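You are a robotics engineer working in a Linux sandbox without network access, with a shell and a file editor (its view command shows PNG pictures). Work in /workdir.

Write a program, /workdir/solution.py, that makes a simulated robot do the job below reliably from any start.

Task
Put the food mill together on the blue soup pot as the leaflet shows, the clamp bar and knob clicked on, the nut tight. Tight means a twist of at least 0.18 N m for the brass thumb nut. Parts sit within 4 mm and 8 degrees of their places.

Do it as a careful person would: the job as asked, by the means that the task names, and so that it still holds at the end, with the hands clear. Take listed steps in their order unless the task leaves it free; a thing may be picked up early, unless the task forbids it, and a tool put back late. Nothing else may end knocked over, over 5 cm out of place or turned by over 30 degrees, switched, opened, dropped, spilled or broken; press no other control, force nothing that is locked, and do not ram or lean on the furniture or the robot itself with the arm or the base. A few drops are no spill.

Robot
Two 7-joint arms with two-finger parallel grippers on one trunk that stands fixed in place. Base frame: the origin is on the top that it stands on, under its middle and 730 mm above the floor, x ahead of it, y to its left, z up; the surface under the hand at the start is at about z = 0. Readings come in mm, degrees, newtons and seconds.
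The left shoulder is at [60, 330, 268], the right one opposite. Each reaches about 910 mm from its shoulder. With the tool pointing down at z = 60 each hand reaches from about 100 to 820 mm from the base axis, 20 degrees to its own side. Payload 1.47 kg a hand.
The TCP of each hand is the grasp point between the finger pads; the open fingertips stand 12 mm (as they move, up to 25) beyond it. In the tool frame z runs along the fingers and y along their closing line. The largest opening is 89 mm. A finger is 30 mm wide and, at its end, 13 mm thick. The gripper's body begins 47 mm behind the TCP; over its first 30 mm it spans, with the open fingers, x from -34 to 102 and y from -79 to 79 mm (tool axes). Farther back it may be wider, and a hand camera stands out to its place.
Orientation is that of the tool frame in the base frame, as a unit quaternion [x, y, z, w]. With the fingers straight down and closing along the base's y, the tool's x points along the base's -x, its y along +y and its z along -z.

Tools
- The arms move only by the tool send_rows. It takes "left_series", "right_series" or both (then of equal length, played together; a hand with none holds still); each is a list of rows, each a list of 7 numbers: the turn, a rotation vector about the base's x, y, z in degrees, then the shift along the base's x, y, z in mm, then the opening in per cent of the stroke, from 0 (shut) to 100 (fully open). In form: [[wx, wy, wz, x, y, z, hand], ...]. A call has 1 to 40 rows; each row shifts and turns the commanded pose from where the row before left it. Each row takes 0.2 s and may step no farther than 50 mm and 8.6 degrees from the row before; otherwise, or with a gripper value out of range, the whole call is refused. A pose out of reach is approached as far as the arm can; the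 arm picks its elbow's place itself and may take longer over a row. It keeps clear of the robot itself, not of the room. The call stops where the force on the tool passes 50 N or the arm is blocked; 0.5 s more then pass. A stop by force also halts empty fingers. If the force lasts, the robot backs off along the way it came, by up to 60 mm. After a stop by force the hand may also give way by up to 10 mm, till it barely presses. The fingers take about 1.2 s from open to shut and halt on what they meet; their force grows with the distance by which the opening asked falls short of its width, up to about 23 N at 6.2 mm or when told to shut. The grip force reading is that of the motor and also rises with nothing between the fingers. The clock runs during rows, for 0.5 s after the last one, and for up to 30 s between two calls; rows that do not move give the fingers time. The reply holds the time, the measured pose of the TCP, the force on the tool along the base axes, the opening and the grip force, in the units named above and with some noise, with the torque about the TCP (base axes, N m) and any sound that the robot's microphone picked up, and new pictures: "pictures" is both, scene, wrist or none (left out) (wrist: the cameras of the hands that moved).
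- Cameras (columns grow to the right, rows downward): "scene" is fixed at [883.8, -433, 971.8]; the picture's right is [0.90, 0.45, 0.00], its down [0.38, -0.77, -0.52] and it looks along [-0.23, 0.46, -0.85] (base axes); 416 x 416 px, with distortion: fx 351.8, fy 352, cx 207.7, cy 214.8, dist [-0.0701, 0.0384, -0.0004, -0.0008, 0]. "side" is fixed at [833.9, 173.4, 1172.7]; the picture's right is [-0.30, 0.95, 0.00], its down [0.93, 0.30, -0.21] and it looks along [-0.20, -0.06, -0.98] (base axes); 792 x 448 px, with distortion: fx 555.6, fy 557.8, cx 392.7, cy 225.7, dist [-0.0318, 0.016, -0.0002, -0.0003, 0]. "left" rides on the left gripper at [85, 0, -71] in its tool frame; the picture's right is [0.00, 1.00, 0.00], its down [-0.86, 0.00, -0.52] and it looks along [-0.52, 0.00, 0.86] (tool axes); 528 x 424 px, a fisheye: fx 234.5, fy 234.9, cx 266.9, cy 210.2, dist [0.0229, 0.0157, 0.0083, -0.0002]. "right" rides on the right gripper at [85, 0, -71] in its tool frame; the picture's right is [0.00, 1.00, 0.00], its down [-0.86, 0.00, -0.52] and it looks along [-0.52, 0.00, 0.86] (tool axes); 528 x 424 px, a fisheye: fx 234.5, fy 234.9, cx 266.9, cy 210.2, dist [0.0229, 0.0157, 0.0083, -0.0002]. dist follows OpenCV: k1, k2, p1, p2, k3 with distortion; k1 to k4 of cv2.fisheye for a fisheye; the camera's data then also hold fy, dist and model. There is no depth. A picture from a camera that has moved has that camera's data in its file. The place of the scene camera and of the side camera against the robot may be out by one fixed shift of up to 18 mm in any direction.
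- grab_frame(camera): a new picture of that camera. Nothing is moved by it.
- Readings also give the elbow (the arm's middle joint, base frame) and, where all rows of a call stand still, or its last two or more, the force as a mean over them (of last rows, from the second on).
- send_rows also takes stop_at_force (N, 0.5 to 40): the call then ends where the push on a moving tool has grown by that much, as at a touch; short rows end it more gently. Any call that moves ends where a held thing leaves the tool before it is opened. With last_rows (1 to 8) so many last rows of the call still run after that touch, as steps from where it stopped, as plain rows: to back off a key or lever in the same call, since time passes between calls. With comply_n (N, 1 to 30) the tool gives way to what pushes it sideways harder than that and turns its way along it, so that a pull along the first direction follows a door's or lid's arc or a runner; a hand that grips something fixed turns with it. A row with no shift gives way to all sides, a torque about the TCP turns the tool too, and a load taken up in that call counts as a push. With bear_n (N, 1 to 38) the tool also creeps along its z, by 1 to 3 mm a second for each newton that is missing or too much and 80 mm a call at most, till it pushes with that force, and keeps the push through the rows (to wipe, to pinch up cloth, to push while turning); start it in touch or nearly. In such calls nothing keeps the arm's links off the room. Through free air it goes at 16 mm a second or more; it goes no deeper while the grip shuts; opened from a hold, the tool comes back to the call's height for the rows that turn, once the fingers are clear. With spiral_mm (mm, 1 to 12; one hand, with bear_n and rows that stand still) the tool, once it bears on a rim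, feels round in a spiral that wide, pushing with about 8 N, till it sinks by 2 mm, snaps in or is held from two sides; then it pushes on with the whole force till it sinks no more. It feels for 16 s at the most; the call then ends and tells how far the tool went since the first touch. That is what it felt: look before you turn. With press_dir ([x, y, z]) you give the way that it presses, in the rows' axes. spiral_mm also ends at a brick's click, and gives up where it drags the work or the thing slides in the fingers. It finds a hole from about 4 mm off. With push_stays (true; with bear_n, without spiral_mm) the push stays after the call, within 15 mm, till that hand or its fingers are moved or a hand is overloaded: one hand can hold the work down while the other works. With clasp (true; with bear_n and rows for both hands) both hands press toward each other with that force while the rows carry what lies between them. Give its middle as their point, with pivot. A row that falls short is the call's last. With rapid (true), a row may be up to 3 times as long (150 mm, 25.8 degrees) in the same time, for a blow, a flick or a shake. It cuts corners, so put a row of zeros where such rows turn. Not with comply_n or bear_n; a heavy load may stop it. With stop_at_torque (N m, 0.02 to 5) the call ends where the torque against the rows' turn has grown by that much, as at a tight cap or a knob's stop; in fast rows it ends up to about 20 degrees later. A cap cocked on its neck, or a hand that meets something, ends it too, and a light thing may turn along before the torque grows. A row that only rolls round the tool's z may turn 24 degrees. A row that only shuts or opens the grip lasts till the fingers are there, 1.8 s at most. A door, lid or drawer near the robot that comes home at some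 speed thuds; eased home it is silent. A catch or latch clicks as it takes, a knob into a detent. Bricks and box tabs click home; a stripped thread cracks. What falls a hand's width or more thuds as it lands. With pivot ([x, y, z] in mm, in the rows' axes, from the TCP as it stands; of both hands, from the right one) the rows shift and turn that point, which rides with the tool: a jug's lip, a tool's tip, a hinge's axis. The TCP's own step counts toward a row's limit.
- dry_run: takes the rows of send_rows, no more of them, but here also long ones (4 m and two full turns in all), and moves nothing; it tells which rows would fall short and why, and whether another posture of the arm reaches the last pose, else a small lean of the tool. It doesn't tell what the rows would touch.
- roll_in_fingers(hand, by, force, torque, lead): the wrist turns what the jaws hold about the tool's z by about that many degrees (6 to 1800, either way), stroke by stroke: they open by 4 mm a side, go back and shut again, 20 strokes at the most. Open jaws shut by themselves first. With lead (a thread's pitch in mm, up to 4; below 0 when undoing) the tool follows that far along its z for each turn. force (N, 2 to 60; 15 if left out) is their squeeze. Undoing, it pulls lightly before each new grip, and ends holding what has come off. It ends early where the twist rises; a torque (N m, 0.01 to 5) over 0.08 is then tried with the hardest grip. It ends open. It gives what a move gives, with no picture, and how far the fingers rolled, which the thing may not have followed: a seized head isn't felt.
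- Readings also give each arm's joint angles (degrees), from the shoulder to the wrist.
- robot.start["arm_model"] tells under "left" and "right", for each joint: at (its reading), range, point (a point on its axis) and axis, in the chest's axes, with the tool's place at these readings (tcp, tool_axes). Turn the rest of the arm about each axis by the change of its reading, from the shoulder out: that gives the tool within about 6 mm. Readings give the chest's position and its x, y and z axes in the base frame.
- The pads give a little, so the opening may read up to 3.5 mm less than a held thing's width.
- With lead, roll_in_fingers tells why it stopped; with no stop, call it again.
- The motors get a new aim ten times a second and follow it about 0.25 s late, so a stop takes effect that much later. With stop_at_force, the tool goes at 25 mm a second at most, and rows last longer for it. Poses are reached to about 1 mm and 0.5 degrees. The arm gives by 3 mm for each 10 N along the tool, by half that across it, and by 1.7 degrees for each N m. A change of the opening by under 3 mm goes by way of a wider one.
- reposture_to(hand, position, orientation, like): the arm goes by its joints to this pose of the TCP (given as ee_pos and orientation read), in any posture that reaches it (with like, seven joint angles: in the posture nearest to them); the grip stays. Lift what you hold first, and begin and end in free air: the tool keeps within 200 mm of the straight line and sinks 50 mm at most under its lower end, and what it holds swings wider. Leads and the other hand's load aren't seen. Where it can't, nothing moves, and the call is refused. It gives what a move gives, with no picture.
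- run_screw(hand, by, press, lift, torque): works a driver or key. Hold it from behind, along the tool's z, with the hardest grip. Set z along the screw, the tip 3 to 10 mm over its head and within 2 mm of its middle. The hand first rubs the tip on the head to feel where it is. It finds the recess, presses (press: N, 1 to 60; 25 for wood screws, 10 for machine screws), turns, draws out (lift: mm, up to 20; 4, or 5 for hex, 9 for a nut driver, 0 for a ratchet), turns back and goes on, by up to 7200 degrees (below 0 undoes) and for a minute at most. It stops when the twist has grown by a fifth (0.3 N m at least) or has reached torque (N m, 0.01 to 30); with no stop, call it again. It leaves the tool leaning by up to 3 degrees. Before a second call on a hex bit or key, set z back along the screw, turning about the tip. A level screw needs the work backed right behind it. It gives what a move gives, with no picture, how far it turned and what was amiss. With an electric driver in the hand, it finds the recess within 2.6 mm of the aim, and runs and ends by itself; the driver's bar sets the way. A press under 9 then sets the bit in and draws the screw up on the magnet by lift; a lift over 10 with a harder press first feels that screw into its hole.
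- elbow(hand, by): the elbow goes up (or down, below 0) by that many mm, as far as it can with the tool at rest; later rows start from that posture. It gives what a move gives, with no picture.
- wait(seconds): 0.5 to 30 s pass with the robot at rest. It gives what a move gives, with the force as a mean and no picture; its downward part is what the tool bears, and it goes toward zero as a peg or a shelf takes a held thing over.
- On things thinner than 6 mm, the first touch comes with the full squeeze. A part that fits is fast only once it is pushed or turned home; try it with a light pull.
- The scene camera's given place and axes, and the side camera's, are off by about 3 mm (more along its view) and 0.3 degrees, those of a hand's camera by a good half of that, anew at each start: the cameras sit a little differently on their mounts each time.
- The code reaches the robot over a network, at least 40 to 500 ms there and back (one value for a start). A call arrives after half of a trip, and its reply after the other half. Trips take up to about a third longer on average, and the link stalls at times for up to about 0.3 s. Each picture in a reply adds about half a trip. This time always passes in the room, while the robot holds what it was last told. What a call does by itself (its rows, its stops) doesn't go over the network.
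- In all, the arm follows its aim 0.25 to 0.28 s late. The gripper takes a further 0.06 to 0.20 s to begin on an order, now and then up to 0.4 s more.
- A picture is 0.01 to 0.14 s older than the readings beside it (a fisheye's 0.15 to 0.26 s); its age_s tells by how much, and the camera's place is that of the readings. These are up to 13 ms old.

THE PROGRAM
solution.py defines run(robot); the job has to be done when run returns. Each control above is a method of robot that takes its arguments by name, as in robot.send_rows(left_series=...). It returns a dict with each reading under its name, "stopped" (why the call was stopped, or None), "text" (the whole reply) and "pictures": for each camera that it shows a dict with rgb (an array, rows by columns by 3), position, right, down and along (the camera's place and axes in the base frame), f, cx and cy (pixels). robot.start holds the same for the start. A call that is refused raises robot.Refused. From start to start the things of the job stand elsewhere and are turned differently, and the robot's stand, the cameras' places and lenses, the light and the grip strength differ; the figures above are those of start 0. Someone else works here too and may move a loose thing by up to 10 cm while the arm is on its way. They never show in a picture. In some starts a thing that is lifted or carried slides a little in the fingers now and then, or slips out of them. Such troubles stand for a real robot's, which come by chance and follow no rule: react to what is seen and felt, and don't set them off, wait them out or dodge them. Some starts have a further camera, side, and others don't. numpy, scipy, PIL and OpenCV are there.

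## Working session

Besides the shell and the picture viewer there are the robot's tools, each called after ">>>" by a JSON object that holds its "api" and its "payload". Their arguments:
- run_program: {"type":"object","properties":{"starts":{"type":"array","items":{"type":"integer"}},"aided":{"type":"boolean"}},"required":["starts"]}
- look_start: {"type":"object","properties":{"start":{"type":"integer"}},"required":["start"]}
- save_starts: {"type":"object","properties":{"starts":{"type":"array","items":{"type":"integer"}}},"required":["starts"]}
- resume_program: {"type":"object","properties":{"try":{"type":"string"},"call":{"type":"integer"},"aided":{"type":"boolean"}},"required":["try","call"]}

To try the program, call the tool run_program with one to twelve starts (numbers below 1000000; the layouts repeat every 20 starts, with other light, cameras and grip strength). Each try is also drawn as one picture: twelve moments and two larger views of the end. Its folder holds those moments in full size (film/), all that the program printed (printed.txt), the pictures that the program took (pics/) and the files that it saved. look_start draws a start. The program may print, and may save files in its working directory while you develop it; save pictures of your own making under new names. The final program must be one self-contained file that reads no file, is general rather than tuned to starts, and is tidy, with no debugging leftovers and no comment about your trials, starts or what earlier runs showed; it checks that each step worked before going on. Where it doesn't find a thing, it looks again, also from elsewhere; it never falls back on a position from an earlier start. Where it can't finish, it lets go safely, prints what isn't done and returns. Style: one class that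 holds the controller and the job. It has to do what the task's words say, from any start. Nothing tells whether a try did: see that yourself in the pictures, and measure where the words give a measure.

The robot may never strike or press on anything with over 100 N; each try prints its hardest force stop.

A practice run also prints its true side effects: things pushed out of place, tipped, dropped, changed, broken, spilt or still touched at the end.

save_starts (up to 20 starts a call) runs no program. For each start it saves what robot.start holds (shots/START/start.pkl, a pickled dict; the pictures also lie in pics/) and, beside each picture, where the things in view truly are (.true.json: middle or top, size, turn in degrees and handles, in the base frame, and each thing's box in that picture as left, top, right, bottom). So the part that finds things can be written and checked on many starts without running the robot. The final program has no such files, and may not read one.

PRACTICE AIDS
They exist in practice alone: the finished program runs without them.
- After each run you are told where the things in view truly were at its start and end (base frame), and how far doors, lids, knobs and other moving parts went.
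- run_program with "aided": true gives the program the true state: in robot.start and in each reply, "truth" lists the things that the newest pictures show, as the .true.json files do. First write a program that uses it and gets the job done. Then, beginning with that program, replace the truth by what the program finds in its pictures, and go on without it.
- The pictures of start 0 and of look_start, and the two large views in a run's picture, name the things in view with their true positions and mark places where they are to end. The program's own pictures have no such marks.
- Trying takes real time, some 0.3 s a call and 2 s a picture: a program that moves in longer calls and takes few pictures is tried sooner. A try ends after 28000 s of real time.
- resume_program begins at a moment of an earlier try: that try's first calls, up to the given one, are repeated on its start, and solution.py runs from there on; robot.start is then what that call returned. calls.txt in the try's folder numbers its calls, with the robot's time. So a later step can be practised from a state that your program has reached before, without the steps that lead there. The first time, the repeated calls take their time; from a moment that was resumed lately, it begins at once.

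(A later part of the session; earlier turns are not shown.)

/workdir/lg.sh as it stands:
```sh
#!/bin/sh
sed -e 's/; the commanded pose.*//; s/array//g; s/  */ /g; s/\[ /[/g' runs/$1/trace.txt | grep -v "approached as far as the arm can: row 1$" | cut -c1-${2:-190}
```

>>> {"api": "run_program", "payload": {"starts": [2,6,7,19], "aided": true}}

```text
start 2: the program ran to its end; ended at 1044 s after 461 calls; force stops 0; side effects: none; picture: runs/022_start2/film.png
truly, at the start (base frame, mm): enamel soup pot middle [498.0, -75.0, 45.0], turned 96.0 degrees; mill hopper middle [469.0, -352.0, 44.0], turned -96.0 degrees; sieve disc middle [535.0, 110.0, 22.0], turned -156.0 degrees; mill paddle middle [410.0, 339.0, 66.0], turned 59.0 degrees; coil spring middle [647.0, -301.0, 24.0], turned -159.0 degrees; crank arm middle [679.0, 8.0, 15.0], turned -153.0 degrees; clamp bar middle [642.0, 345.0, 20.0], turned 3.0 degrees; brass thumb nut middle [651.0, -461.0, 14.0], turned -100.0 degrees; crank knob middle [628.0, -91.0, 19.0], turned -161.0 degrees; leaflet middle [204.0, -51.0, 133.0], turned 95.0 degrees; beech board middle [515.0, -347.0, 5.0], turned 84.0 degrees; beech board middle [533.0, 253.0, 15.0], turned 91.0 degrees
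truly, at the end (base frame, mm): enamel soup pot middle [498.0, -75.0, 45.0], turned 96.0 degrees; mill hopper middle [456.0, -83.0, 105.0], turned -167.0 degrees; sieve disc middle [496.0, -74.0, 87.0], turned -157.0 degrees; mill paddle middle [497.0, -74.0, 133.0], turned 101.0 degrees; coil spring middle [497.0, -74.0, 124.0], turned -169.0 degrees; crank arm middle [487.0, -45.0, 180.0], turned 108.0 degrees; clamp bar middle [496.0, -74.0, 147.0], turned 13.0 degrees; brass thumb nut middle [497.0, -74.0, 187.0], turned -112.0 degrees; crank knob middle [477.0, -15.0, 189.0], turned -156.0 degrees; beech board middle [515.0, -347.0, 5.0], turned 84.0 degrees; beech board middle [533.0, 253.0, 15.0], turned 91.0 degrees
The nut is tight.
The food mill is put together.

start 6: the program ran to its end; ended at 1073 s after 450 calls; force stops 0; side effects: none; picture: runs/022_start6/film.png
truly, at the start (base frame, mm): enamel soup pot middle [669.0, -30.0, 45.0], turned -112.0 degrees; mill hopper middle [485.0, -350.0, 44.0], turned -90.0 degrees; sieve disc middle [467.0, 186.0, 22.0], turned 88.0 degrees; mill paddle middle [406.0, 387.0, 65.0], turned 76.0 degrees; coil spring middle [474.0, -140.0, 15.0], turned 61.0 degrees; crank arm middle [527.0, 37.0, 15.0], turned 75.0 degrees; clamp bar middle [579.0, 258.0, 25.0], turned 88.0 degrees; brass thumb nut middle [520.0, -41.0, 8.0], turned 50.0 degrees; crank knob middle [586.0, -164.0, 13.0], turned 14.0 degrees; beech board middle [534.0, 259.0, 15.0], turned 88.0 degrees; leaflet middle [236.0, -44.0, 133.0], turned 81.0 degrees; beech board middle [530.0, -340.0, 5.0], turned 90.0 degrees
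truly, at the end (base frame, mm): enamel soup pot middle [669.0, -30.0, 45.0], turned -111.0 degrees; mill hopper middle [634.0, -48.0, 105.0], turned -153.0 degrees; sieve disc middle [669.0, -31.0, 87.0], turned 89.0 degrees; mill paddle middle [670.0, -30.0, 133.0], turned 111.0 degrees; coil spring middle [670.0, -31.0, 124.0], turned 16.0 degrees; crank arm middle [655.0, -3.0, 180.0], turned 118.0 degrees; clamp bar middle [670.0, -30.0, 147.0], turned 27.0 degrees; brass thumb nut middle [670.0, -30.0, 187.0], turned 53.0 degrees; crank knob middle [640.0, 24.0, 189.0], turned -94.0 degrees; beech board middle [530.0, -340.0, 5.0], turned 90.0 degrees; beech board middle [534.0, 259.0, 15.0], turned 88.0 degrees
The nut is tight.
The food mill is put together.

start 7: the program ran to its end; ended at 991 s after 468 calls; force stops 0; side effects: none; picture: runs/022_start7/film.png
truly, at the start (base frame, mm): enamel soup pot middle [447.0, 128.0, 45.0], turned -82.0 degrees; mill hopper middle [473.0, -234.0, 44.0], turned 176.0 degrees; sieve disc middle [564.0, 421.0, 22.0], turned -85.0 degrees; mill paddle middle [415.0, 518.0, 65.0], turned -2.0 degrees; coil spring middle [499.0, -13.0, 15.0], turned 10.0 degrees; crank arm middle [706.0, 505.0, 21.0], turned 120.0 degrees; clamp bar middle [621.0, 106.0, 16.0], turned 119.0 degrees; brass thumb nut middle [660.0, -98.0, 17.0], turned -142.0 degrees; crank knob middle [365.0, -92.0, 19.0], turned -143.0 degrees; leaflet middle [205.0, 54.0, 133.0], turned 96.0 degrees; beech board middle [551.0, -200.0, 5.0], turned 88.0 degrees; beech board middle [549.0, 419.0, 15.0], turned 88.0 degrees
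truly, at the end (base frame, mm): enamel soup pot middle [447.0, 128.0, 45.0], turned -82.0 degrees; mill hopper middle [483.0, 146.0, 105.0], turned 26.0 degrees; sieve disc middle [447.0, 128.0, 87.0], turned -94.0 degrees; mill paddle middle [446.0, 128.0, 133.0], turned -65.0 degrees; coil spring middle [446.0, 128.0, 124.0], turned 0.0 degrees; crank arm middle [461.0, 101.0, 180.0], turned -62.0 degrees; clamp bar middle [447.0, 128.0, 147.0], turned -155.0 degrees; brass thumb nut middle [446.0, 128.0, 187.0], turned 157.0 degrees; crank knob middle [476.0, 74.0, 189.0], turned -141.0 degrees; beech board middle [551.0, -200.0, 5.0], turned 88.0 degrees; beech board middle [549.0, 419.0, 15.0], turned 88.0 degrees
The nut is tight.
The food mill is put together.

start 19: the program ran to its end; ended at 967 s after 434 calls; force stops 0; side effects: none; picture: runs/022_start19/film.png
truly, at the start (base frame, mm): enamel soup pot middle [506.0, 32.0, 45.0], turned -58.0 degrees; mill hopper middle [512.0, -368.0, 44.0], turned -133.0 degrees; sieve disc middle [464.0, 217.0, 22.0], turned 76.0 degrees; mill paddle middle [456.0, 459.0, 65.0], turned 108.0 degrees; coil spring middle [664.0, 128.0, 15.0], turned 68.0 degrees; crank arm middle [669.0, 392.0, 24.0], turned -81.0 degrees; clamp bar middle [584.0, 324.0, 25.0], turned 96.0 degrees; brass thumb nut middle [637.0, 53.0, 8.0], turned 83.0 degrees; crank knob middle [701.0, -382.0, 19.0], turned 55.0 degrees; beech board middle [528.0, -258.0, 5.0], turned 89.0 degrees; leaflet middle [229.0, 29.0, 133.0], turned 101.0 degrees; beech board middle [539.0, 320.0, 15.0], turned 96.0 degrees
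truly, at the end (base frame, mm): enamel soup pot middle [505.0, 32.0, 45.0], turned -58.0 degrees; mill hopper middle [466.0, 23.0, 105.0], turned -167.0 degrees; sieve disc middle [506.0, 31.0, 87.0], turned 73.0 degrees; mill paddle middle [507.0, 32.0, 133.0], turned 105.0 degrees; coil spring middle [506.0, 32.0, 124.0], turned 62.0 degrees; crank arm middle [497.0, 61.0, 180.0], turned 107.0 degrees; clamp bar middle [506.0, 32.0, 147.0], turned -167.0 degrees; brass thumb nut middle [507.0, 32.0, 187.0], turned 66.0 degrees; crank knob middle [488.0, 91.0, 189.0], turned 64.0 degrees; beech board middle [528.0, -258.0, 5.0], turned 89.0 degrees; beech board middle [539.0, 320.0, 15.0], turned 96.0 degrees
The nut is tight.
The food mill is put together.
```

```bash
cd /workdir && ./lg.sh 022_start6 170
```

```text
5s #4 steer left 3 [73. -21. -47. 119. -16. 76. -149.] -> [48. -15. -27. 120. -7. 74. -156.]
8s #6 steer right 2 [58. -27. -21. 120. -9. 85. -140.] -> [41. -25. -8. 120. -3. 84. -146.]
18s #12 survey (0,)
54s #16 steer left 3 [34. -10. -42. 109. -7. 78. -96.] -> [10. -8. -20. 109. -3. 78. -99.]
64s #23 search hopper 0.64 [484.6 -309.6 9. ] y-89.8 t0.0 [err [-0.3 -0.3 0.4] y-90 t0]
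64s #23 APPROACH hopper right final=True cost 31.4 w6 gap 22 grip [51.8 61.7 60.5] pitch 18 goalyaw -150 j [9 26 -21 101 18 72 -70]
86s #30 grip True moved(tool) [-0.3 4.1 1.1] [-2.3 -0.2 -0.1] [0.43, 0.26, 0.44, 0.13] gap 5.1 [err [-0.7 0. 0.7] y-91 t5]
86s #30 pick_up True gap 5.1
99s #36 grip True moved(tool) [0.9 2.1 1.4] [-1.3 0.7 -0.1] [0.44, 0.26, 0.36, 0.16] gap 5.1 [err [-0.3 -0.1 -1.4] y-151 t1]
99s #36 track True [0.7] [0.5 -0.1 0. ] [err [0.2 0.6 -0.6] y-112 t0]
108s #40 guarded False left [0.9 -0.4 2.8] F [-0.4, -0.2, -2.3] part [670. -30. 68.8] y-150.0 t0.2
108s #40 lower True [670. -30. 68.8] y-150.0 t0.2 aim [669.2 -29.4 70.3] y-150.0 t0.0
118s #46 SITS hopper True [0.51, 0.51] [670.4 -30.2 68.8] y-150.6 t0.6 off [1.2 -0.8 -1.6] [err [-0.1 0.2 -0.7] y-151 t0]
118s #46 >> The hopper is on.
130s #52 search disc 0.78 [466.9 186.2 7.4] y-150.1 t0.0 [err [-0.1 0.2 -1.7] y88 t0]
130s #52 APPROACH disc right final=True cost 6.9 w11.6 gap 27.6 grip [-0. -0. 29.] pitch 0 goalyaw 150 j [60 46 -12 74 10 62 54]
145s #59 grip True moved(tool) [-0.6 -0.3 -0.2] [0.4 -0.3 0.2] [0.66, 0.66, 0.66, 0.66] gap 12.2 [err [-1. 0.2 -1.5] y88 t0]
145s #59 pick_up True gap 12.2
157s #65 grip True moved(tool) [-0.3 0.1 0. ] [-0.2 0.1 -0.1] [0.7, 0.7, 0.7, 0.6] gap 12.2 [err [-0.9 0.2 -2.3] y90 t1]
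157s #65 track True [0.47] [0. 0. 0.] [err [0.2 0.6 -0.6] y-112 t0]
157s #65 measure hopper True [0.5] [670.7 -30.6 69.9] y-150.4 t0.1 [err [0.3 -0.7 0.3] y-151 t0]
166s #69 guarded False left [0.3 0.6 3.9] F [-0.7, 0.0, 1.0] part [671.1 -30. 72.4] y150.0 t0.2
166s #69 lower True [671.1 -30. 72.4] y150.0 t0.2 aim [670.7 -30.6 72.4] y150.0 t0.1
176s #75 track True [0.43] [0. 0. 0.] [err [0.2 0.6 -0.6] y-112 t0]
176s #75 SITS disc True [0.67, 0.67] [670.5 -30.1 72. ] y150.0 t0.9 off [-1.1 0.6 -0.5] [err [-1.7 0. -2.1] y90 t0]
176s #75 >> The disc is on.
193s #84 search paddle 0.61 [405.7 386.9 7.8] y75.6 t0.0 [err [-0.3 -0.1 0.2] y76 t0]
193s #84 APPROACH paddle left final=True cost 5.9 w12.4 gap 28.4 grip [1.2 0.7 78.9] pitch 10 goalyaw 119 j [4 -18 -21 150 5 47 -93]
208s #91 grip True moved(tool) [-0.3 -0.2 0.1] [0.5 -0.3 0.1] [0.67, 0.67, 0.23, 0.23] gap 13.0 [err [0.6 0.4 -0.8] y76 t1]
208s #91 pick_up True gap 13.0
220s #97 grip True moved(tool) [0.3 0. -0.1] [0.1 0. -0.2] [0.58, 0.58, 0.28, 0.18] gap 13.0 [err [0. 0.4 -0.3] y119 t1]
220s #97 track True [0.4] [0. 0. 0.] [err [0.2 0.6 -0.6] y-112 t0]
220s #97 measure disc True [0.35] [672.1 -32.1 72.5] y150.0 t0.1 [err [0.1 -2.1 -1.6] y90 t0]
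226s #99 guarded False left [0. -1.5 6.1] F [-0.5, -0.1, -1.0] part [672.1 -33.6 98.8] y119.3 t0.1
236s #103 guarded False left [0.6 -0. 4.1] F [0.1, -0.4, -0.3] part [672.7 -32. 75.8] y119.0 t0.1
236s #103 lower True [672.7 -32. 75.8] y119.0 t0.1 aim [672.1 -32.1 75.7] y119.1 t0.1
245s #109 track True [0.41] [0. 0. 0.] [err [0.2 0.6 -0.6] y-112 t0]
245s #109 SITS paddle True [0.56, 0.56] [672.2 -31.8 76.4] y118.9 t0.0 off [-0.4 0.6 0.6] [err [0.2 0.3 0.8] y119 t0]
245s #109 >> The paddle is on.
276s #119 search spring 0.47 [473.9 -140. -1. ] y101.0 t0.0 [err [-0.1 -0. -1. ] y61 t0]
276s #119 APPROACH spring right final=True cost 8.2 w19.6 gap 35.6 grip [-2.6 0.7 30.4] pitch 10 goalyaw 60 j [32 7 -11 136 18 34 -77]
295s #126 grip True moved(tool) [0. -0.2 -0.2] [0.1 0. -0.1] [0.47, 0.46, 0.46, 0.29] gap 20.2 [err [-1. 0.3 -0.8] y61 t0]
295s #126 pick_up True gap 20.2
305s #131 grip True moved(tool) [-0. 0.3 0.3] [-0.1 0.1 0.2] [0.46, 0.29, 0.44, 0.38] gap 20.2 [err [-0.4 0.3 -0.7] y25 t0]
305s #131 track True [0.41] [0. 0. 0.] [err [0.2 0.6 -0.6] y-112 t0]
305s #131 measure paddle True [0.6, 0.6, 0.6] [672.3 -31.7 76.3] y119.1 t0.3 [err [0.5 0.5 0.6] y119 t0]
315s #137 guarded False left [1.1 0.2 14.9] F [-0.2, 1.1, 0.3] part [673.8 -31.2 164.2] y59.7 t0.2
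323s #141 lower True [672.3 -32.5 115. ] y59.7 t0.2 aim [672.5 -31.5 119.3] y60.0 t0.3
333s #147 track True [0.41] [0. 0. 0.] [err [0.2 0.6 -0.6] y-112 t0]
333s #147 SITS spring True [0.57, 0.5] [672. -32. 107.7] y60.0 t1.9 off [-0.4 -0.1 0.4] [err [0.4 -0.3 -1.3] y24 t0]
333s #147 >> The spring is on.
344s #152 steer right 2 [26. -19. -28. 118. -8. 77. -81.] -> [9. -17. -14. 118. -3. 77. -85.]
354s #158 search bar 0.72 [579.5 258.8 8. ] y88.4 t0.0 [err [0.5 0.8 -1.9] y88 t0]
354s #158 APPROACH bar left final=True cost 10.0 w26.6 gap 42.6 grip [-5.1 0. 34. ] pitch 20 goalyaw 29 j [16 24 2 108 -24 56 -58]
367s #165 grip True moved(tool) [-0.6 -0.9 -0.3] [0.3 -0.3 -0.3] [0.72, 0.52, 0.43, 0.51] gap 26.4 [err [-0.4 1. -0.4] y88 t0]
367s #165 pick_up True gap 26.4
377s #170 grip True moved(tool) [0.1 -0.1 -0. ] [-0. 0.3 0.1] [0.75, 0.74, 0.44, 0.75] gap 26.4 [err [0.5 0.2 -0.7] y29 t1]
377s #170 track True [0.36] [0. 0. 0.] [err [0.2 0.6 -0.6] y-112 t0]
377s #170 measure paddle True [0.67, 0.67, 0.67] [673. -31. 76.5] y118.7 t0.5 [err [0.4 1. 0.8] y119 t0]
394s #180 ! heard: snap
394s #180 guarded False left [0.4 -0.5 3.6] F [-1.0, 1.2, -0.4] part [672.4 -30.4 130.4] y28.7 t0.3
394s #180 lower True [672.4 -30.4 130.4] y28.7 t0.3 aim [672. -29.7 130.8] y28.9 t0.0
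403s #186 track True [0.3] [0. 0. 0.] [err [0.2 0.6 -0.6] y-112 t0]
403s #186 SITS bar True [0.7, 0.7] [672.8 -30.1 130.4] y28.6 t0.3 off [-0. 1.3 -0.6] [err [0.8 0.8 -1.5] y29 t0]
403s #186 >> The bar is on.
413s #191 search crank 0.59 [519. 7.9 -1.5] y74.6 t0.0 [err [0. 0.2 -1.7] y75 t0]
413s #191 APPROACH crank left final=True cost 12.9 w7.6 gap 23.6 grip [62. -0. 28.9] pitch 0 goalyaw 119 j [17 22 13 109 -6 50 -56]
430s #199 grip True moved(tool) [1.4 -2.6 -0.6] [0. 0.2 -2.4] [0.52, 0.52, 0.26, 0.49] gap 7.8 [err [0.1 0.2 -1. ] y77 t0]
430s #199 pick_up True gap 7.8
440s #204 grip True moved(tool) [0.1 0.1 -0.1] [0.3 0.2 0.2] [0.6, 0.6, 0.6, 0.6] gap 7.8 [err [0.2 0.4 -1. ] y119 t1]
440s #204 track True [0.56] [0. 0. 0.] [err [0.2 0.6 -0.6] y-112 t0]
440s #204 measure paddle True [0.69, 0.69, 0.69] [671.9 -31.2 76.1] y119.0 t0.4 [err [-0.3 0.4 0.4] y119 t0]
449s #210 guarded False left [1.3 0.3 11.3] F [-1.4, 0.7, -1.2] part [672.6 -31.5 171.2] y118.8 t0.6
453s #212 guarded False left [-0.3 -0.4 3.3] F [0.3, 0.6, 0.4] part [671.3 -32.3 164.1] y119.3 t0.6
453s #212 lower True [671.3 -32.3 164.1] y119.3 t0.6 aim [671.6 -31.8 164.1] y119.0 t0.4
463s #218 track True [0.53] [0. 0. 0.] [err [0.2 0.6 -0.6] y-112 t0]
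463s #218 SITS crank True [0.63, 0.63] [671.3 -31.8 163.6] y119.5 t3.1 off [-0.2 0.5 -0.6] [err [0. 0.2 -1.2] y120 t4]
463s #218 >> The crank is on.
490s #229 search nut 0.83 [520.6 -41.3 -1.6] y-0.0 t0.0 [err [0.7 -0.3 -1.8] y50 t0]
490s #229 APPROACH nut right final=True cost 14.4 w26.6 gap 42.6 grip [4. -0. 30.6] pitch 10 goalyaw 150 j [29 20 9 109 -16 52 -80]
509s #237 grip True moved(tool) [-1.1 1.6 0.3] [-2. -2.9 -2.1] [0.29, 0.2, 0.23, 0.44] gap 27.8 [err [0.7 -2.1 -2. ] y51 t0]
509s #237 pick_up True gap 27.8
519s #242 grip True moved(tool) [0.6 0.6 -0.2] [-0.2 1.7 -1.2] [0.71, 0.7, 0.69, 0.67] gap 27.8 [err [0.7 -1.3 -1.8] y61 t3]
519s #242 track True [0.49] [0. 0. 0.] [err [0.2 0.6 -0.6] y-112 t0]
519s #242 measure paddle True [0.69, 0.69, 0.69] [672.1 -31.9 76.9] y119.4 t0.7 [err [0.7 -0.1 1.3] y120 t0]
525s #246 guarded False left [-0.1 -0.3 2.3] F [0.2, -0.5, -0.2] part [673.2 -32.6 184.2] y150.1 t0.4
525s #246 lower True [673.2 -32.6 184.2] y150.1 t0.4 aim [673.2 -32.3 185.9] y150.0 t0.7
535s #252 track True [0.5] [0. 0. 0.] [err [0.2 0.6 -0.6] y-112 t0]
535s #252 SITS nut True [0.74, 0.74] [672.2 -31.3 184.6] y150.0 t1.1 off [-0.9 1.4 -1.5] [err [1.1 -0.1 -1.6] y61 t1]
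535s #252 >> The nut is on.
560s #264 HOLD True left 9.3 gap 7.7 [7. 28. 4. 108. 97. 60. 45.]
578s #273 track True [0.5] [0. 0. 0.] [err [0.2 0.6 -0.6] y-112 t0]
578s #273 measure nut True [0.61] [671.2 -31.1 185.3] y150.0 t0.8 [err [0.1 0. -0.9] y61 t1]
580s #274 ! the right upper arm leant on something, up to 37 N
580s #274 !! hardest press of base, trunk or arm so far: 35 N [7. 28. 4. 108. 97. 60. 45.] [23. 60. 18. 20. -16. 100. 3.]
582s #275 ! the right upper arm leant on something, up to 36 N
584s #276 ! the right upper arm leant on something, up to 25 N
640s #280 turn_nut 720 None holder F [0.2, -0.7, -0.6]
653s #288 track True [0.51] [0. 0. 0.] [err [0.2 0.6 -0.6] y-112 t0]
653s #288 measure nut True [0.62] [670.8 -31.1 183.7] y149.9 t0.6 [err [-0.3 -0.1 -0.5] y64 t0]
715s #295 ! the right upper arm leant on something, up to 18 N
715s #295 turn_nut 720 None holder F [-0.3, -0.4, 0.2]
716s #296 ! the right upper arm leant on something, up to 18 N
719s #298 ! the right upper arm leant on something, up to 5 N
727s #303 steer right 8 [25. 62. 7. 17. -6. 102. 1.] -> [30. 58. -21. 24. 18. 99. -4.]
739s #311 track True [0.5] [0. 0. 0.] [err [0.2 0.6 -0.6] y-112 t0]
739s #311 measure nut True [0.64] [670.4 -31.3 181. ] y149.9 t0.4 [err [0.3 -0.3 -1.2] y66 t0]
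802s #318 turn_nut 720 643.0 holder F [1.4, 1.5, 5.6]
812s #325 track True [0.5] [0. 0. 0.] [err [0.2 0.6 -0.6] y-112 t0]
812s #325 measure nut True [0.64] [669.8 -31.5 179.6] y149.7 t1.0 [err [0.7 0.6 -0.6] y92 t1]
840s #332 turn_nut 720 68.0 holder F [0.8, 0.7, 5.9]
851s #339 track True [0.5] [0. 0. 0.] [err [0.2 0.6 -0.6] y-111 t0]
851s #339 measure nut True [0.63] [668.1 -31.9 179.6] y148.7 t1.1 [err [-0. 0.2 -0.6] y54 t1]
875s #346 turn_nut 720 11.0 holder F [0.4, 0.2, 6.0]
886s #353 track True [0.51] [0. 0. 0.] [err [0.2 0.6 -0.6] y-111 t0]
886s #353 measure nut True [0.63] [665.9 -32.1 179.3] y147.3 t0.8 [err [-0.2 -0. -0.9] y48 t1]
886s #353 measure crank True [0.52, 0.42, 0.52] [665.8 -32.1 165. ] y113.2 t0.1 [err [-0.1 -0.2 0.8] y114 t1]
892s #355 >> The nut is tight.
913s #365 steer right 2 [-13. 21. 16. 110. 35. 61. -102.] -> [-0. 20. 1. 109. 40. 64. -106.]
919s #369 search knob 0.64 [589.1 -181.6 9.3] y99.9 t84.6 [err [-0. 1. -1.9] y14 t83]
919s #369 APPROACH knob right final=True cost 18.2 w25.6 gap 41.6 grip [-23. 0. 20.] pitch 90 goalyaw -45 j [-6 39 3 96 46 71 -134]
942s #381 grip True moved(tool) [-0.2 0. 1.1] [-0.3 -2.5 -0.3] [0.7, 0.7, 0.53, 0.7] gap 26.8 [err [-0.1 1.2 -2.1] y15 t83]
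942s #381 pick_up True gap 26.8
965s #391 grip True moved(tool) [0.1 0.1 -0.3] [0.1 0. 0.2] [0.67, 0.67, 0.61, 0.65] gap 26.8 [err [1.1 -1.6 1.3] y-99 t1]
965s #391 track True [0.47] [0. 0. 0.] [err [0.2 0.6 -0.6] y-111 t0]
965s #391 measure crank True [0.52, 0.44, 0.34] [667.5 -33. 165.3] y114.1 t0.2 [err [0.1 0.6 0.2] y114 t0]
971s #395 guarded False left [-0.2 0.7 29. ] F [0.1, 0.2, -0.4] part [641.8 24.2 195.9] y-45.3 t0.2
974s #397 guarded False left [0.2 0. 29.1] F [-0.4, 0.4, 1.4] part [642.9 23.3 195.8] y-44.7 t0.6
975s #398 grip True moved(tool) [-0. 0. 0.1] [0. -0.4 0.1] [0.68, 0.68, 0.66, 0.58] gap 26.8 [err [1.1 -1.7 0.9] y-98 t2]
978s #400 guarded False left [-0.2 -0.2 29. ] F [0.4, -0.3, 0.7] part [641.4 22.5 195.9] y-45.4 t0.0
983s #402 ! heard: snap
983s #402 guarded False left [0.1 -0.4 4. ] F [0.1, -0.2, 0.9] part [643.4 21.9 171. ] y-44.9 t0.1
983s #402 lower True [643.4 21.9 171. ] y-44.9 t0.1 aim [642.2 23.6 170.8] y-45.0 t0.2
993s #408 track True [0.47] [0. 0. 0.] [err [0.2 0.6 -0.6] y-111 t0]
993s #408 SITS knob True [0.77, 0.77] [644.5 20.7 171.4] y-45.0 t1.4 off [-0.6 -0. 1.2] [err [2.1 -2.1 1.4] y-98 t0]
993s #408 >> The knob is on.
1020s #423 track True [0.49] [0. 0. 0.] [err [0.2 0.6 -0.6] y-111 t0]
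1020s #423 measure bar True [0.69] [667.7 -32.6 130.6] y26.0 t0.1 [err [0.7 -0.6 -1.3] y26 t0]
1020s #423 measure crank True [0.59, 0.59, 0.59] [667.5 -33.6 165.1] y114.3 t0.1 [err [-0. 0.1 -0.1] y114 t0]
1020s #423 measure knob True [0.75] [642.3 22.6 170.1] y-44.0 t0.0 [err [0.3 -0.4 0. ] y-98 t0]
1020s #423 INSPECT [1.7 3.2 -0. ] 5.0 true [3. 4.] nut [2. 4.] [-154.0, 107.0, 114.0]
1063s #446 track True [0.48] [0. 0. 0.] [err [0.2 0.6 -0.6] y-111 t0]
1063s #446 measure bar True [0.67] [670.1 -30.1 131.1] y26.7 t0.1 [err [0.2 -0.1 -0.7] y27 t0]
1063s #446 measure crank True [0.61, 0.59, 0.61] [669.9 -30.5 165.5] y118.4 t0.2 [err [0.5 -0.8 0.3] y118 t0]
1063s #446 measure knob True [0.75] [640.8 23.7 170.2] y-38.2 t0.1 [err [0.8 -0.2 0.2] y-94 t0]
1063s #446 INSPECT [-0.8 0.7 -0. ] 1.7 true [0. 1.] nut [-1. 0.] [-153.0, 111.0, 118.0]
1063s #446 >> The food mill is put together.
1072s #450 END ['pot', 'hopper', 'disc', 'paddle', 'spring', 'bar', 'crank', 'nut', 'knob'] cpu 179 elbow-wall 206 j1 0.2 steps 20
```

```bash
cd /workdir && for s in 2 7 19; do echo "== $s"; ./lg.sh 022_start$s 170 | grep -E "MOVED|leant|blocked|slipped|INSPECT|guarded|turn_nut|meet the other|!|SHUT|END|APPROACH|False"; done
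```

```text
== 2
60s #21 APPROACH hopper right final=True cost 17.8 w6 gap 22 grip [-27.5 75.7 60.5] pitch 18 goalyaw -165 j [18 29 -16 94 5 75 -102]
101s #37 guarded False left [0.1 0.3 2.7] F [-0.4, -0.4, -2.3] part [497.9 -74. 68.8] y-165.0 t0.2
119s #48 APPROACH disc right final=True cost 5.5 w11.6 gap 27.6 grip [-0. 0. 29.] pitch 0 goalyaw -105 j [52 44 -13 78 10 60 -4]
149s #64 guarded False left [-0.2 0.5 3.7] F [-0.5, 0.4, -0.7] part [499.1 -74. 72.4] y-105.0 t0.2
175s #81 APPROACH paddle left final=True cost 3.7 w12.4 gap 28.4 grip [-0. -0. 77.5] pitch 0 goalyaw 105 j [21 -19 -23 151 -10 45 -85]
208s #98 guarded False left [0.3 -0.2 4.4] F [-0.4, 0.5, -2.3] part [500. -73.3 75.5] y105.1 t0.1
240s #116 APPROACH spring right final=True cost 5.9 w19.6 gap 35.6 grip [0. 0. 29.1] pitch 0 goalyaw 15 j [11 31 -9 98 6 51 -88]
303s #151 APPROACH bar left final=True cost 5.5 w26.6 gap 42.6 grip [0. -0. 33.4] pitch 0 goalyaw 15 j [13 34 -17 93 10 57 -4]
343s #174 ! heard: snap
343s #174 guarded False left [-0. -0.6 3.2] F [-0.8, 0.7, -0.7] part [499.6 -75. 129.7] y14.5 t0.8
362s #185 APPROACH crank left final=True cost 12.6 w7.6 gap 23.6 grip [62. 0. 28.9] pitch 0 goalyaw 106 j [34 52 -7 64 6 64 40]
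375s #190 MOVED crank [679.0, 8.0, 15.0] [682.0, 1.0, 15.0] 0
378s #192 pick_up False gap 23.2
386s #197 APPROACH crank left final=True cost 12.7 w7.6 gap 23.6 grip [62. 0. 28.9] pitch 0 goalyaw 106 j [28 49 2 61 -2 70 -3]
400s #202 guarded False left [1.1 -0. 3.2] F [-0.2, 0.6, 0.4] None
452s #232 MOVED nut [651.0, -461.0, 14.0] [693.0, -493.0, 8.0] 0
453s #233 MOVED nut [693.0, -493.0, 8.0] [707.0, -503.0, 8.0] 0
453s #233 APPROACH nut None
529s #266 APPROACH nut right final=True cost 10.3 w26.6 gap 42.6 grip [0. -0. 27.9] pitch 0 goalyaw 135 j [-6 50 -15 68 12 63 -117]
538s #269 ! the right upper arm leant on something, up to 5 N
540s #270 ! the right upper arm leant on something, up to 8 N
541s #271 ! the right upper arm leant on something, up to 10 N
542s #272 ! the right upper arm leant on something, up to 9 N
562s #284 guarded False left [1. -0.2 6.7] F [-0.5, -0.2, 0.4] part [500.1 -72.4 188. ] y134.9 t0.2
564s #286 guarded False left [-0.3 -0.6 2.6] F [-0.2, 0.5, 0.0] part [498.4 -73.2 183.9] y135.3 t0.7
672s #320 turn_nut 720 None holder F [0.1, -1.1, -0.2]
746s #335 turn_nut 720 None holder F [-0.3, 0.1, -0.2]
820s #350 turn_nut 720 None holder F [1.5, -0.7, 4.8]
858s #365 turn_nut 720 53.0 holder F [0.7, -0.6, 5.5]
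894s #380 turn_nut 720 2.0 holder F [1.1, 0.0, 4.2]
933s #400 APPROACH knob right final=True cost 6.6 w25.6 gap 41.6 grip [6.8 1.8 31.4] pitch 10 goalyaw -30 j [15 40 7 84 3 57 20]
966s #417 ! heard: snap
966s #417 guarded False left [-0.1 0.2 3.7] F [-0.7, -0.1, 0.8] part [484.6 -13. 168.8] y-30.1 t0.2
994s #434 INSPECT [2.1 -0.5 -0. ] 6.5 true [3. -1.] nut [2. 0.] [-167.0, 92.0, 99.0]
1036s #458 INSPECT [1.4 -0.7 -0. ] -1.5 true [2. -1.] nut [1. -1.] [-167.0, 101.0, 108.0]
1044s #461 END ['pot', 'hopper', 'disc', 'paddle', 'spring', 'bar', 'crank', 'nut', 'knob'] cpu 184 elbow-wall 183 j1 -7.6 steps 12
== 7
58s #21 APPROACH hopper right final=True cost 18.1 w6 gap 22 grip [-51.8 -61.7 60.5] pitch 18 goalyaw 30 j [19 34 3 87 -10 76 -112]
102s #39 guarded False left [0.5 -0.3 2.1] F [-0.7, -0.2, -2.2] part [447.3 127.7 68.5] y30.2 t0.0
126s #53 APPROACH disc left final=True cost 6.5 w11.6 gap 27.6 grip [-0. -0. 29.] pitch 0 goalyaw 75 j [2 19 -13 117 6 45 -98]
155s #70 guarded False left [-0.3 -0.9 6.3] F [-0.7, -0.4, -0.3] part [445.4 125.9 72.9] y75.1 t0.2
164s #76 SITS disc False [0.48, 0.48] [446.2 126.3 74.2] y75.1 t2.3 off [0.6 -1.9 3.7] [err [0.9 0.7 0. ] y-87 t0]
170s #80 APPROACH disc left final=True cost 5.6 w11.6 gap 27.6 grip [-0. -0. 29.] pitch 0 goalyaw 75 j [22 -3 6 133 2 48 -63]
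196s #95 guarded False left [-0.6 0.7 6.3] F [-0.4, 0.0, 0.3] part [443.9 127.2 72.9] y75.2 t0.4
204s #101 SITS disc False [0.55, 0.55] [444.2 126.7 74.4] y75.2 t2.4 off [0.9 -1.7 4.1] [err [-0.1 1.2 0.2] y-92 t0]
210s #105 APPROACH disc left final=True cost 5.5 w11.6 gap 27.6 grip [0. 0. 29.] pitch 0 goalyaw 180 j [20 -3 7 133 2 48 -67]
224s #112 ! stopped in row 1 (left hand): the held thing left the tool
224s #112 grip False moved(tool) [0. 0. 0.] [0. -0. 0.] [0.2, 0.42, 0.14, 0.2] gap 0.0 [err [-1.2 0.1 23.3] y-87 t0]
227s #114 pick_up False gap 27.7
235s #119 APPROACH disc left final=True cost 5.5 w11.6 gap 27.6 grip [-0. 0. 29.] pitch 0 goalyaw 120 j [20 -1 8 131 0 51 -26]
245s #123 guarded False left [1.3 -0.9 1.5] F [0.5, -0.3, 1.1] None
262s #135 guarded False left [-0.1 -0.1 5.9] F [0.8, 0.7, 0.7] part [443. 125.2 72.7] y120.1 t0.1
283s #148 APPROACH paddle left final=True cost 5.6 w12.4 gap 28.4 grip [0. -0. 77.5] pitch 0 goalyaw -61 j [11 -7 -39 139 -6 47 -86]
315s #165 guarded False left [-0.1 -0. 6.1] F [-0.3, 0.3, -2.6] part [443.6 125.5 76.2] y-61.3 t0.4
337s #176 APPROACH spring left final=True cost 6.7 w19.6 gap 35.6 grip [-3.5 -3.5 29.1] pitch 0 goalyaw 30 j [41 24 -3 106 2 50 -62]
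391s #207 APPROACH bar left final=True cost 5.6 w26.6 gap 42.6 grip [-0. 0. 33.4] pitch 0 goalyaw -151 j [32 35 -12 93 8 53 -44]
428s #230 ! heard: snap
428s #230 guarded False left [0.2 0.4 5.7] F [0.4, -0.5, -2.1] part [443.5 126.6 129.9] y-151.0 t0.6
449s #243 APPROACH crank left final=True cost 21.7 w7.6 gap 23.6 grip [60.9 4. 32.1] pitch 32 goalyaw -60 j [10 41 -30 90 12 44 22]
461s #247 guarded True left [0.9 0.6 2.4] F [-0.8, 0.1, 2.9] None
489s #264 guarded False left [0.8 1.2 2.6] F [-0.5, 0.4, -0.9] part [444.2 126. 163.7] y-61.0 t0.4
520s #282 APPROACH nut right final=True cost 8.6 w26.6 gap 42.6 grip [-0. -0. 27.9] pitch 0 goalyaw 165 j [36 43 -20 81 16 58 -7]
547s #299 guarded False left [0.1 -0.4 1.3] F [-0.6, -0.1, 0.8] part [443.5 126.2 184.1] y164.7 t0.5
639s #326 turn_nut 720 None holder F [0.6, 0.7, 0.2]
712s #341 turn_nut 720 None holder F [-0.7, 0.6, 0.7]
785s #356 turn_nut 720 None holder F [-0.2, -0.6, 4.4]
824s #371 turn_nut 720 73.0 holder F [0.3, 0.0, 4.8]
856s #385 turn_nut 720 2.0 holder F [-1.3, -0.1, 4.2]
887s #405 APPROACH knob left final=True cost 4.0 w25.6 gap 41.6 grip [0. -0. 29.5] pitch 0 goalyaw 0 j [32 22 24 116 -12 44 34]
914s #421 ! heard: snap
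914s #421 guarded False left [1.1 -0.1 2.8] F [0.1, -0.9, -0.1] part [472.9 72.6 168.5] y-0.1 t0.2
941s #439 INSPECT [-2.1 -1.9 -0. ] 7.4 true [-3. -2.] nut [-2. -2.] [26.0, -72.0, -69.0]
982s #463 INSPECT [-0.2 -0. -0. ] 0.9 true [0. 0.] nut [1. 0.] [26.0, -65.0, -62.0]
991s #468 END ['pot', 'hopper', 'disc', 'paddle', 'spring', 'bar', 'crank', 'nut', 'knob'] cpu 172 elbow-wall 327 j1 -4.2 steps 11
== 19
58s #20 APPROACH hopper right final=True cost 17.8 w6 gap 22 grip [-51.8 61.7 60.5] pitch 18 goalyaw -165 j [10 44 -19 70 12 86 -96]
100s #37 guarded False left [1.2 -0.5 2.9] F [-0.4, 0.8, -2.1] part [506.3 31.8 69.4] y-165.1 t0.3
125s #52 APPROACH disc left final=True cost 5.5 w11.6 gap 27.6 grip [0. 0. 29.] pitch 0 goalyaw -135 j [29 2 -13 138 1 40 -96]
131s #54 MOVED disc [464.0, 217.0, 22.0] [506.0, 270.0, 22.0] 0
139s #59 pick_up False gap 28.0
155s #69 APPROACH disc left final=True cost 5.5 w11.6 gap 27.6 grip [-0. -0. 29.] pitch 0 goalyaw 105 j [23 9 -16 132 4 40 -37]
185s #85 guarded False left [0.6 0. 3.4] F [-0.2, -0.1, 0.3] part [508.2 31.7 72.1] y105.1 t0.3
205s #97 APPROACH paddle left final=True cost 4.4 w12.4 gap 28.4 grip [-0. -0. 77.5] pitch 0 goalyaw 105 j [18 -4 -36 136 -3 48 -58]
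238s #114 guarded False left [0.8 0.1 4.4] F [-0.3, 0.0, -1.6] part [509.3 32.7 75.6] y105.3 t0.4
259s #125 APPROACH spring left final=True cost 6.0 w19.6 gap 35.6 grip [0. 0. 29.1] pitch 0 goalyaw -60 j [29 40 -15 81 11 61 -28]
317s #158 APPROACH bar left final=True cost 5.6 w26.6 gap 42.6 grip [-0. 0. 33.4] pitch 0 goalyaw -165 j [24 22 -25 114 12 46 -93]
352s #177 guarded False left [1.3 -0. 9.6] F [-0.3, 1.1, 1.2] part [510.7 33.3 154.6] y-164.9 t0.3
354s #179 guarded False left [-0.3 0.5 9.6] F [0.3, 0.1, 0.0] part [508.7 34.2 154.6] y-164.9 t0.5
364s #186 ! heard: snap
364s #186 guarded False left [0.8 0.2 2.9] F [0.1, -1.6, -2.1] part [507.7 31.1 129.4] y-164.8 t0.7
384s #198 APPROACH crank left final=True cost 11.9 w22 gap 38 grip [-0. 0. 28.1] pitch 0 goalyaw 105 j [17 39 -25 88 19 57 10]
430s #224 guarded False left [-0.2 -0.7 3.9] F [0.7, 0.6, 0.2] part [508.9 31.2 163.9] y105.8 t1.1
458s #237 APPROACH nut left final=True cost 15.5 w26.6 gap 42.6 grip [-3.2 0. 31.2] pitch 20 goalyaw -135 j [18 50 -2 68 22 70 62]
488s #253 guarded False left [0.5 -0. 7.4] F [-1.3, 0.7, 1.0] part [509. 31.6 188.5] y-134.9 t0.2
491s #255 guarded False left [-0.7 0.3 3.1] F [-0.3, -0.1, 1.1] part [507.1 31.3 184.2] y-135.2 t0.3
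587s #283 turn_nut 720 None holder F [0.0, -0.6, 0.8]
660s #298 turn_nut 720 None holder F [0.4, -0.5, -0.9]
733s #313 turn_nut 720 None holder F [1.6, 0.5, 5.4]
771s #328 turn_nut 720 67.0 holder F [0.6, 0.1, 4.8]
805s #342 turn_nut 720 11.0 holder F [1.6, -0.7, 4.1]
842s #363 APPROACH knob right final=True cost 4.0 w25.6 gap 41.6 grip [-0. -0. 29.5] pitch 0 goalyaw 150 j [-6 42 2 80 -2 57 -38]
875s #381 ! heard: snap
875s #381 guarded False left [-0.2 0.3 3.1] F [0.2, -0.6, 0.5] part [493.6 91. 169. ] y150.2 t0.1
911s #403 INSPECT [1.6 2. -0. ] 6.1 true [2. 2.] nut [2. 3.] [-168.0, 96.0, 98.0]
953s #426 INSPECT [-1.1 0.2 -0. ] -1.8 true [-1. 1.] nut [-2. 0.] [-167.0, 105.0, 107.0]
967s #434 END ['pot', 'hopper', 'disc', 'paddle', 'spring', 'bar', 'crank', 'nut', 'knob'] cpu 162 elbow-wall 275 j1 4.1 steps 10
```

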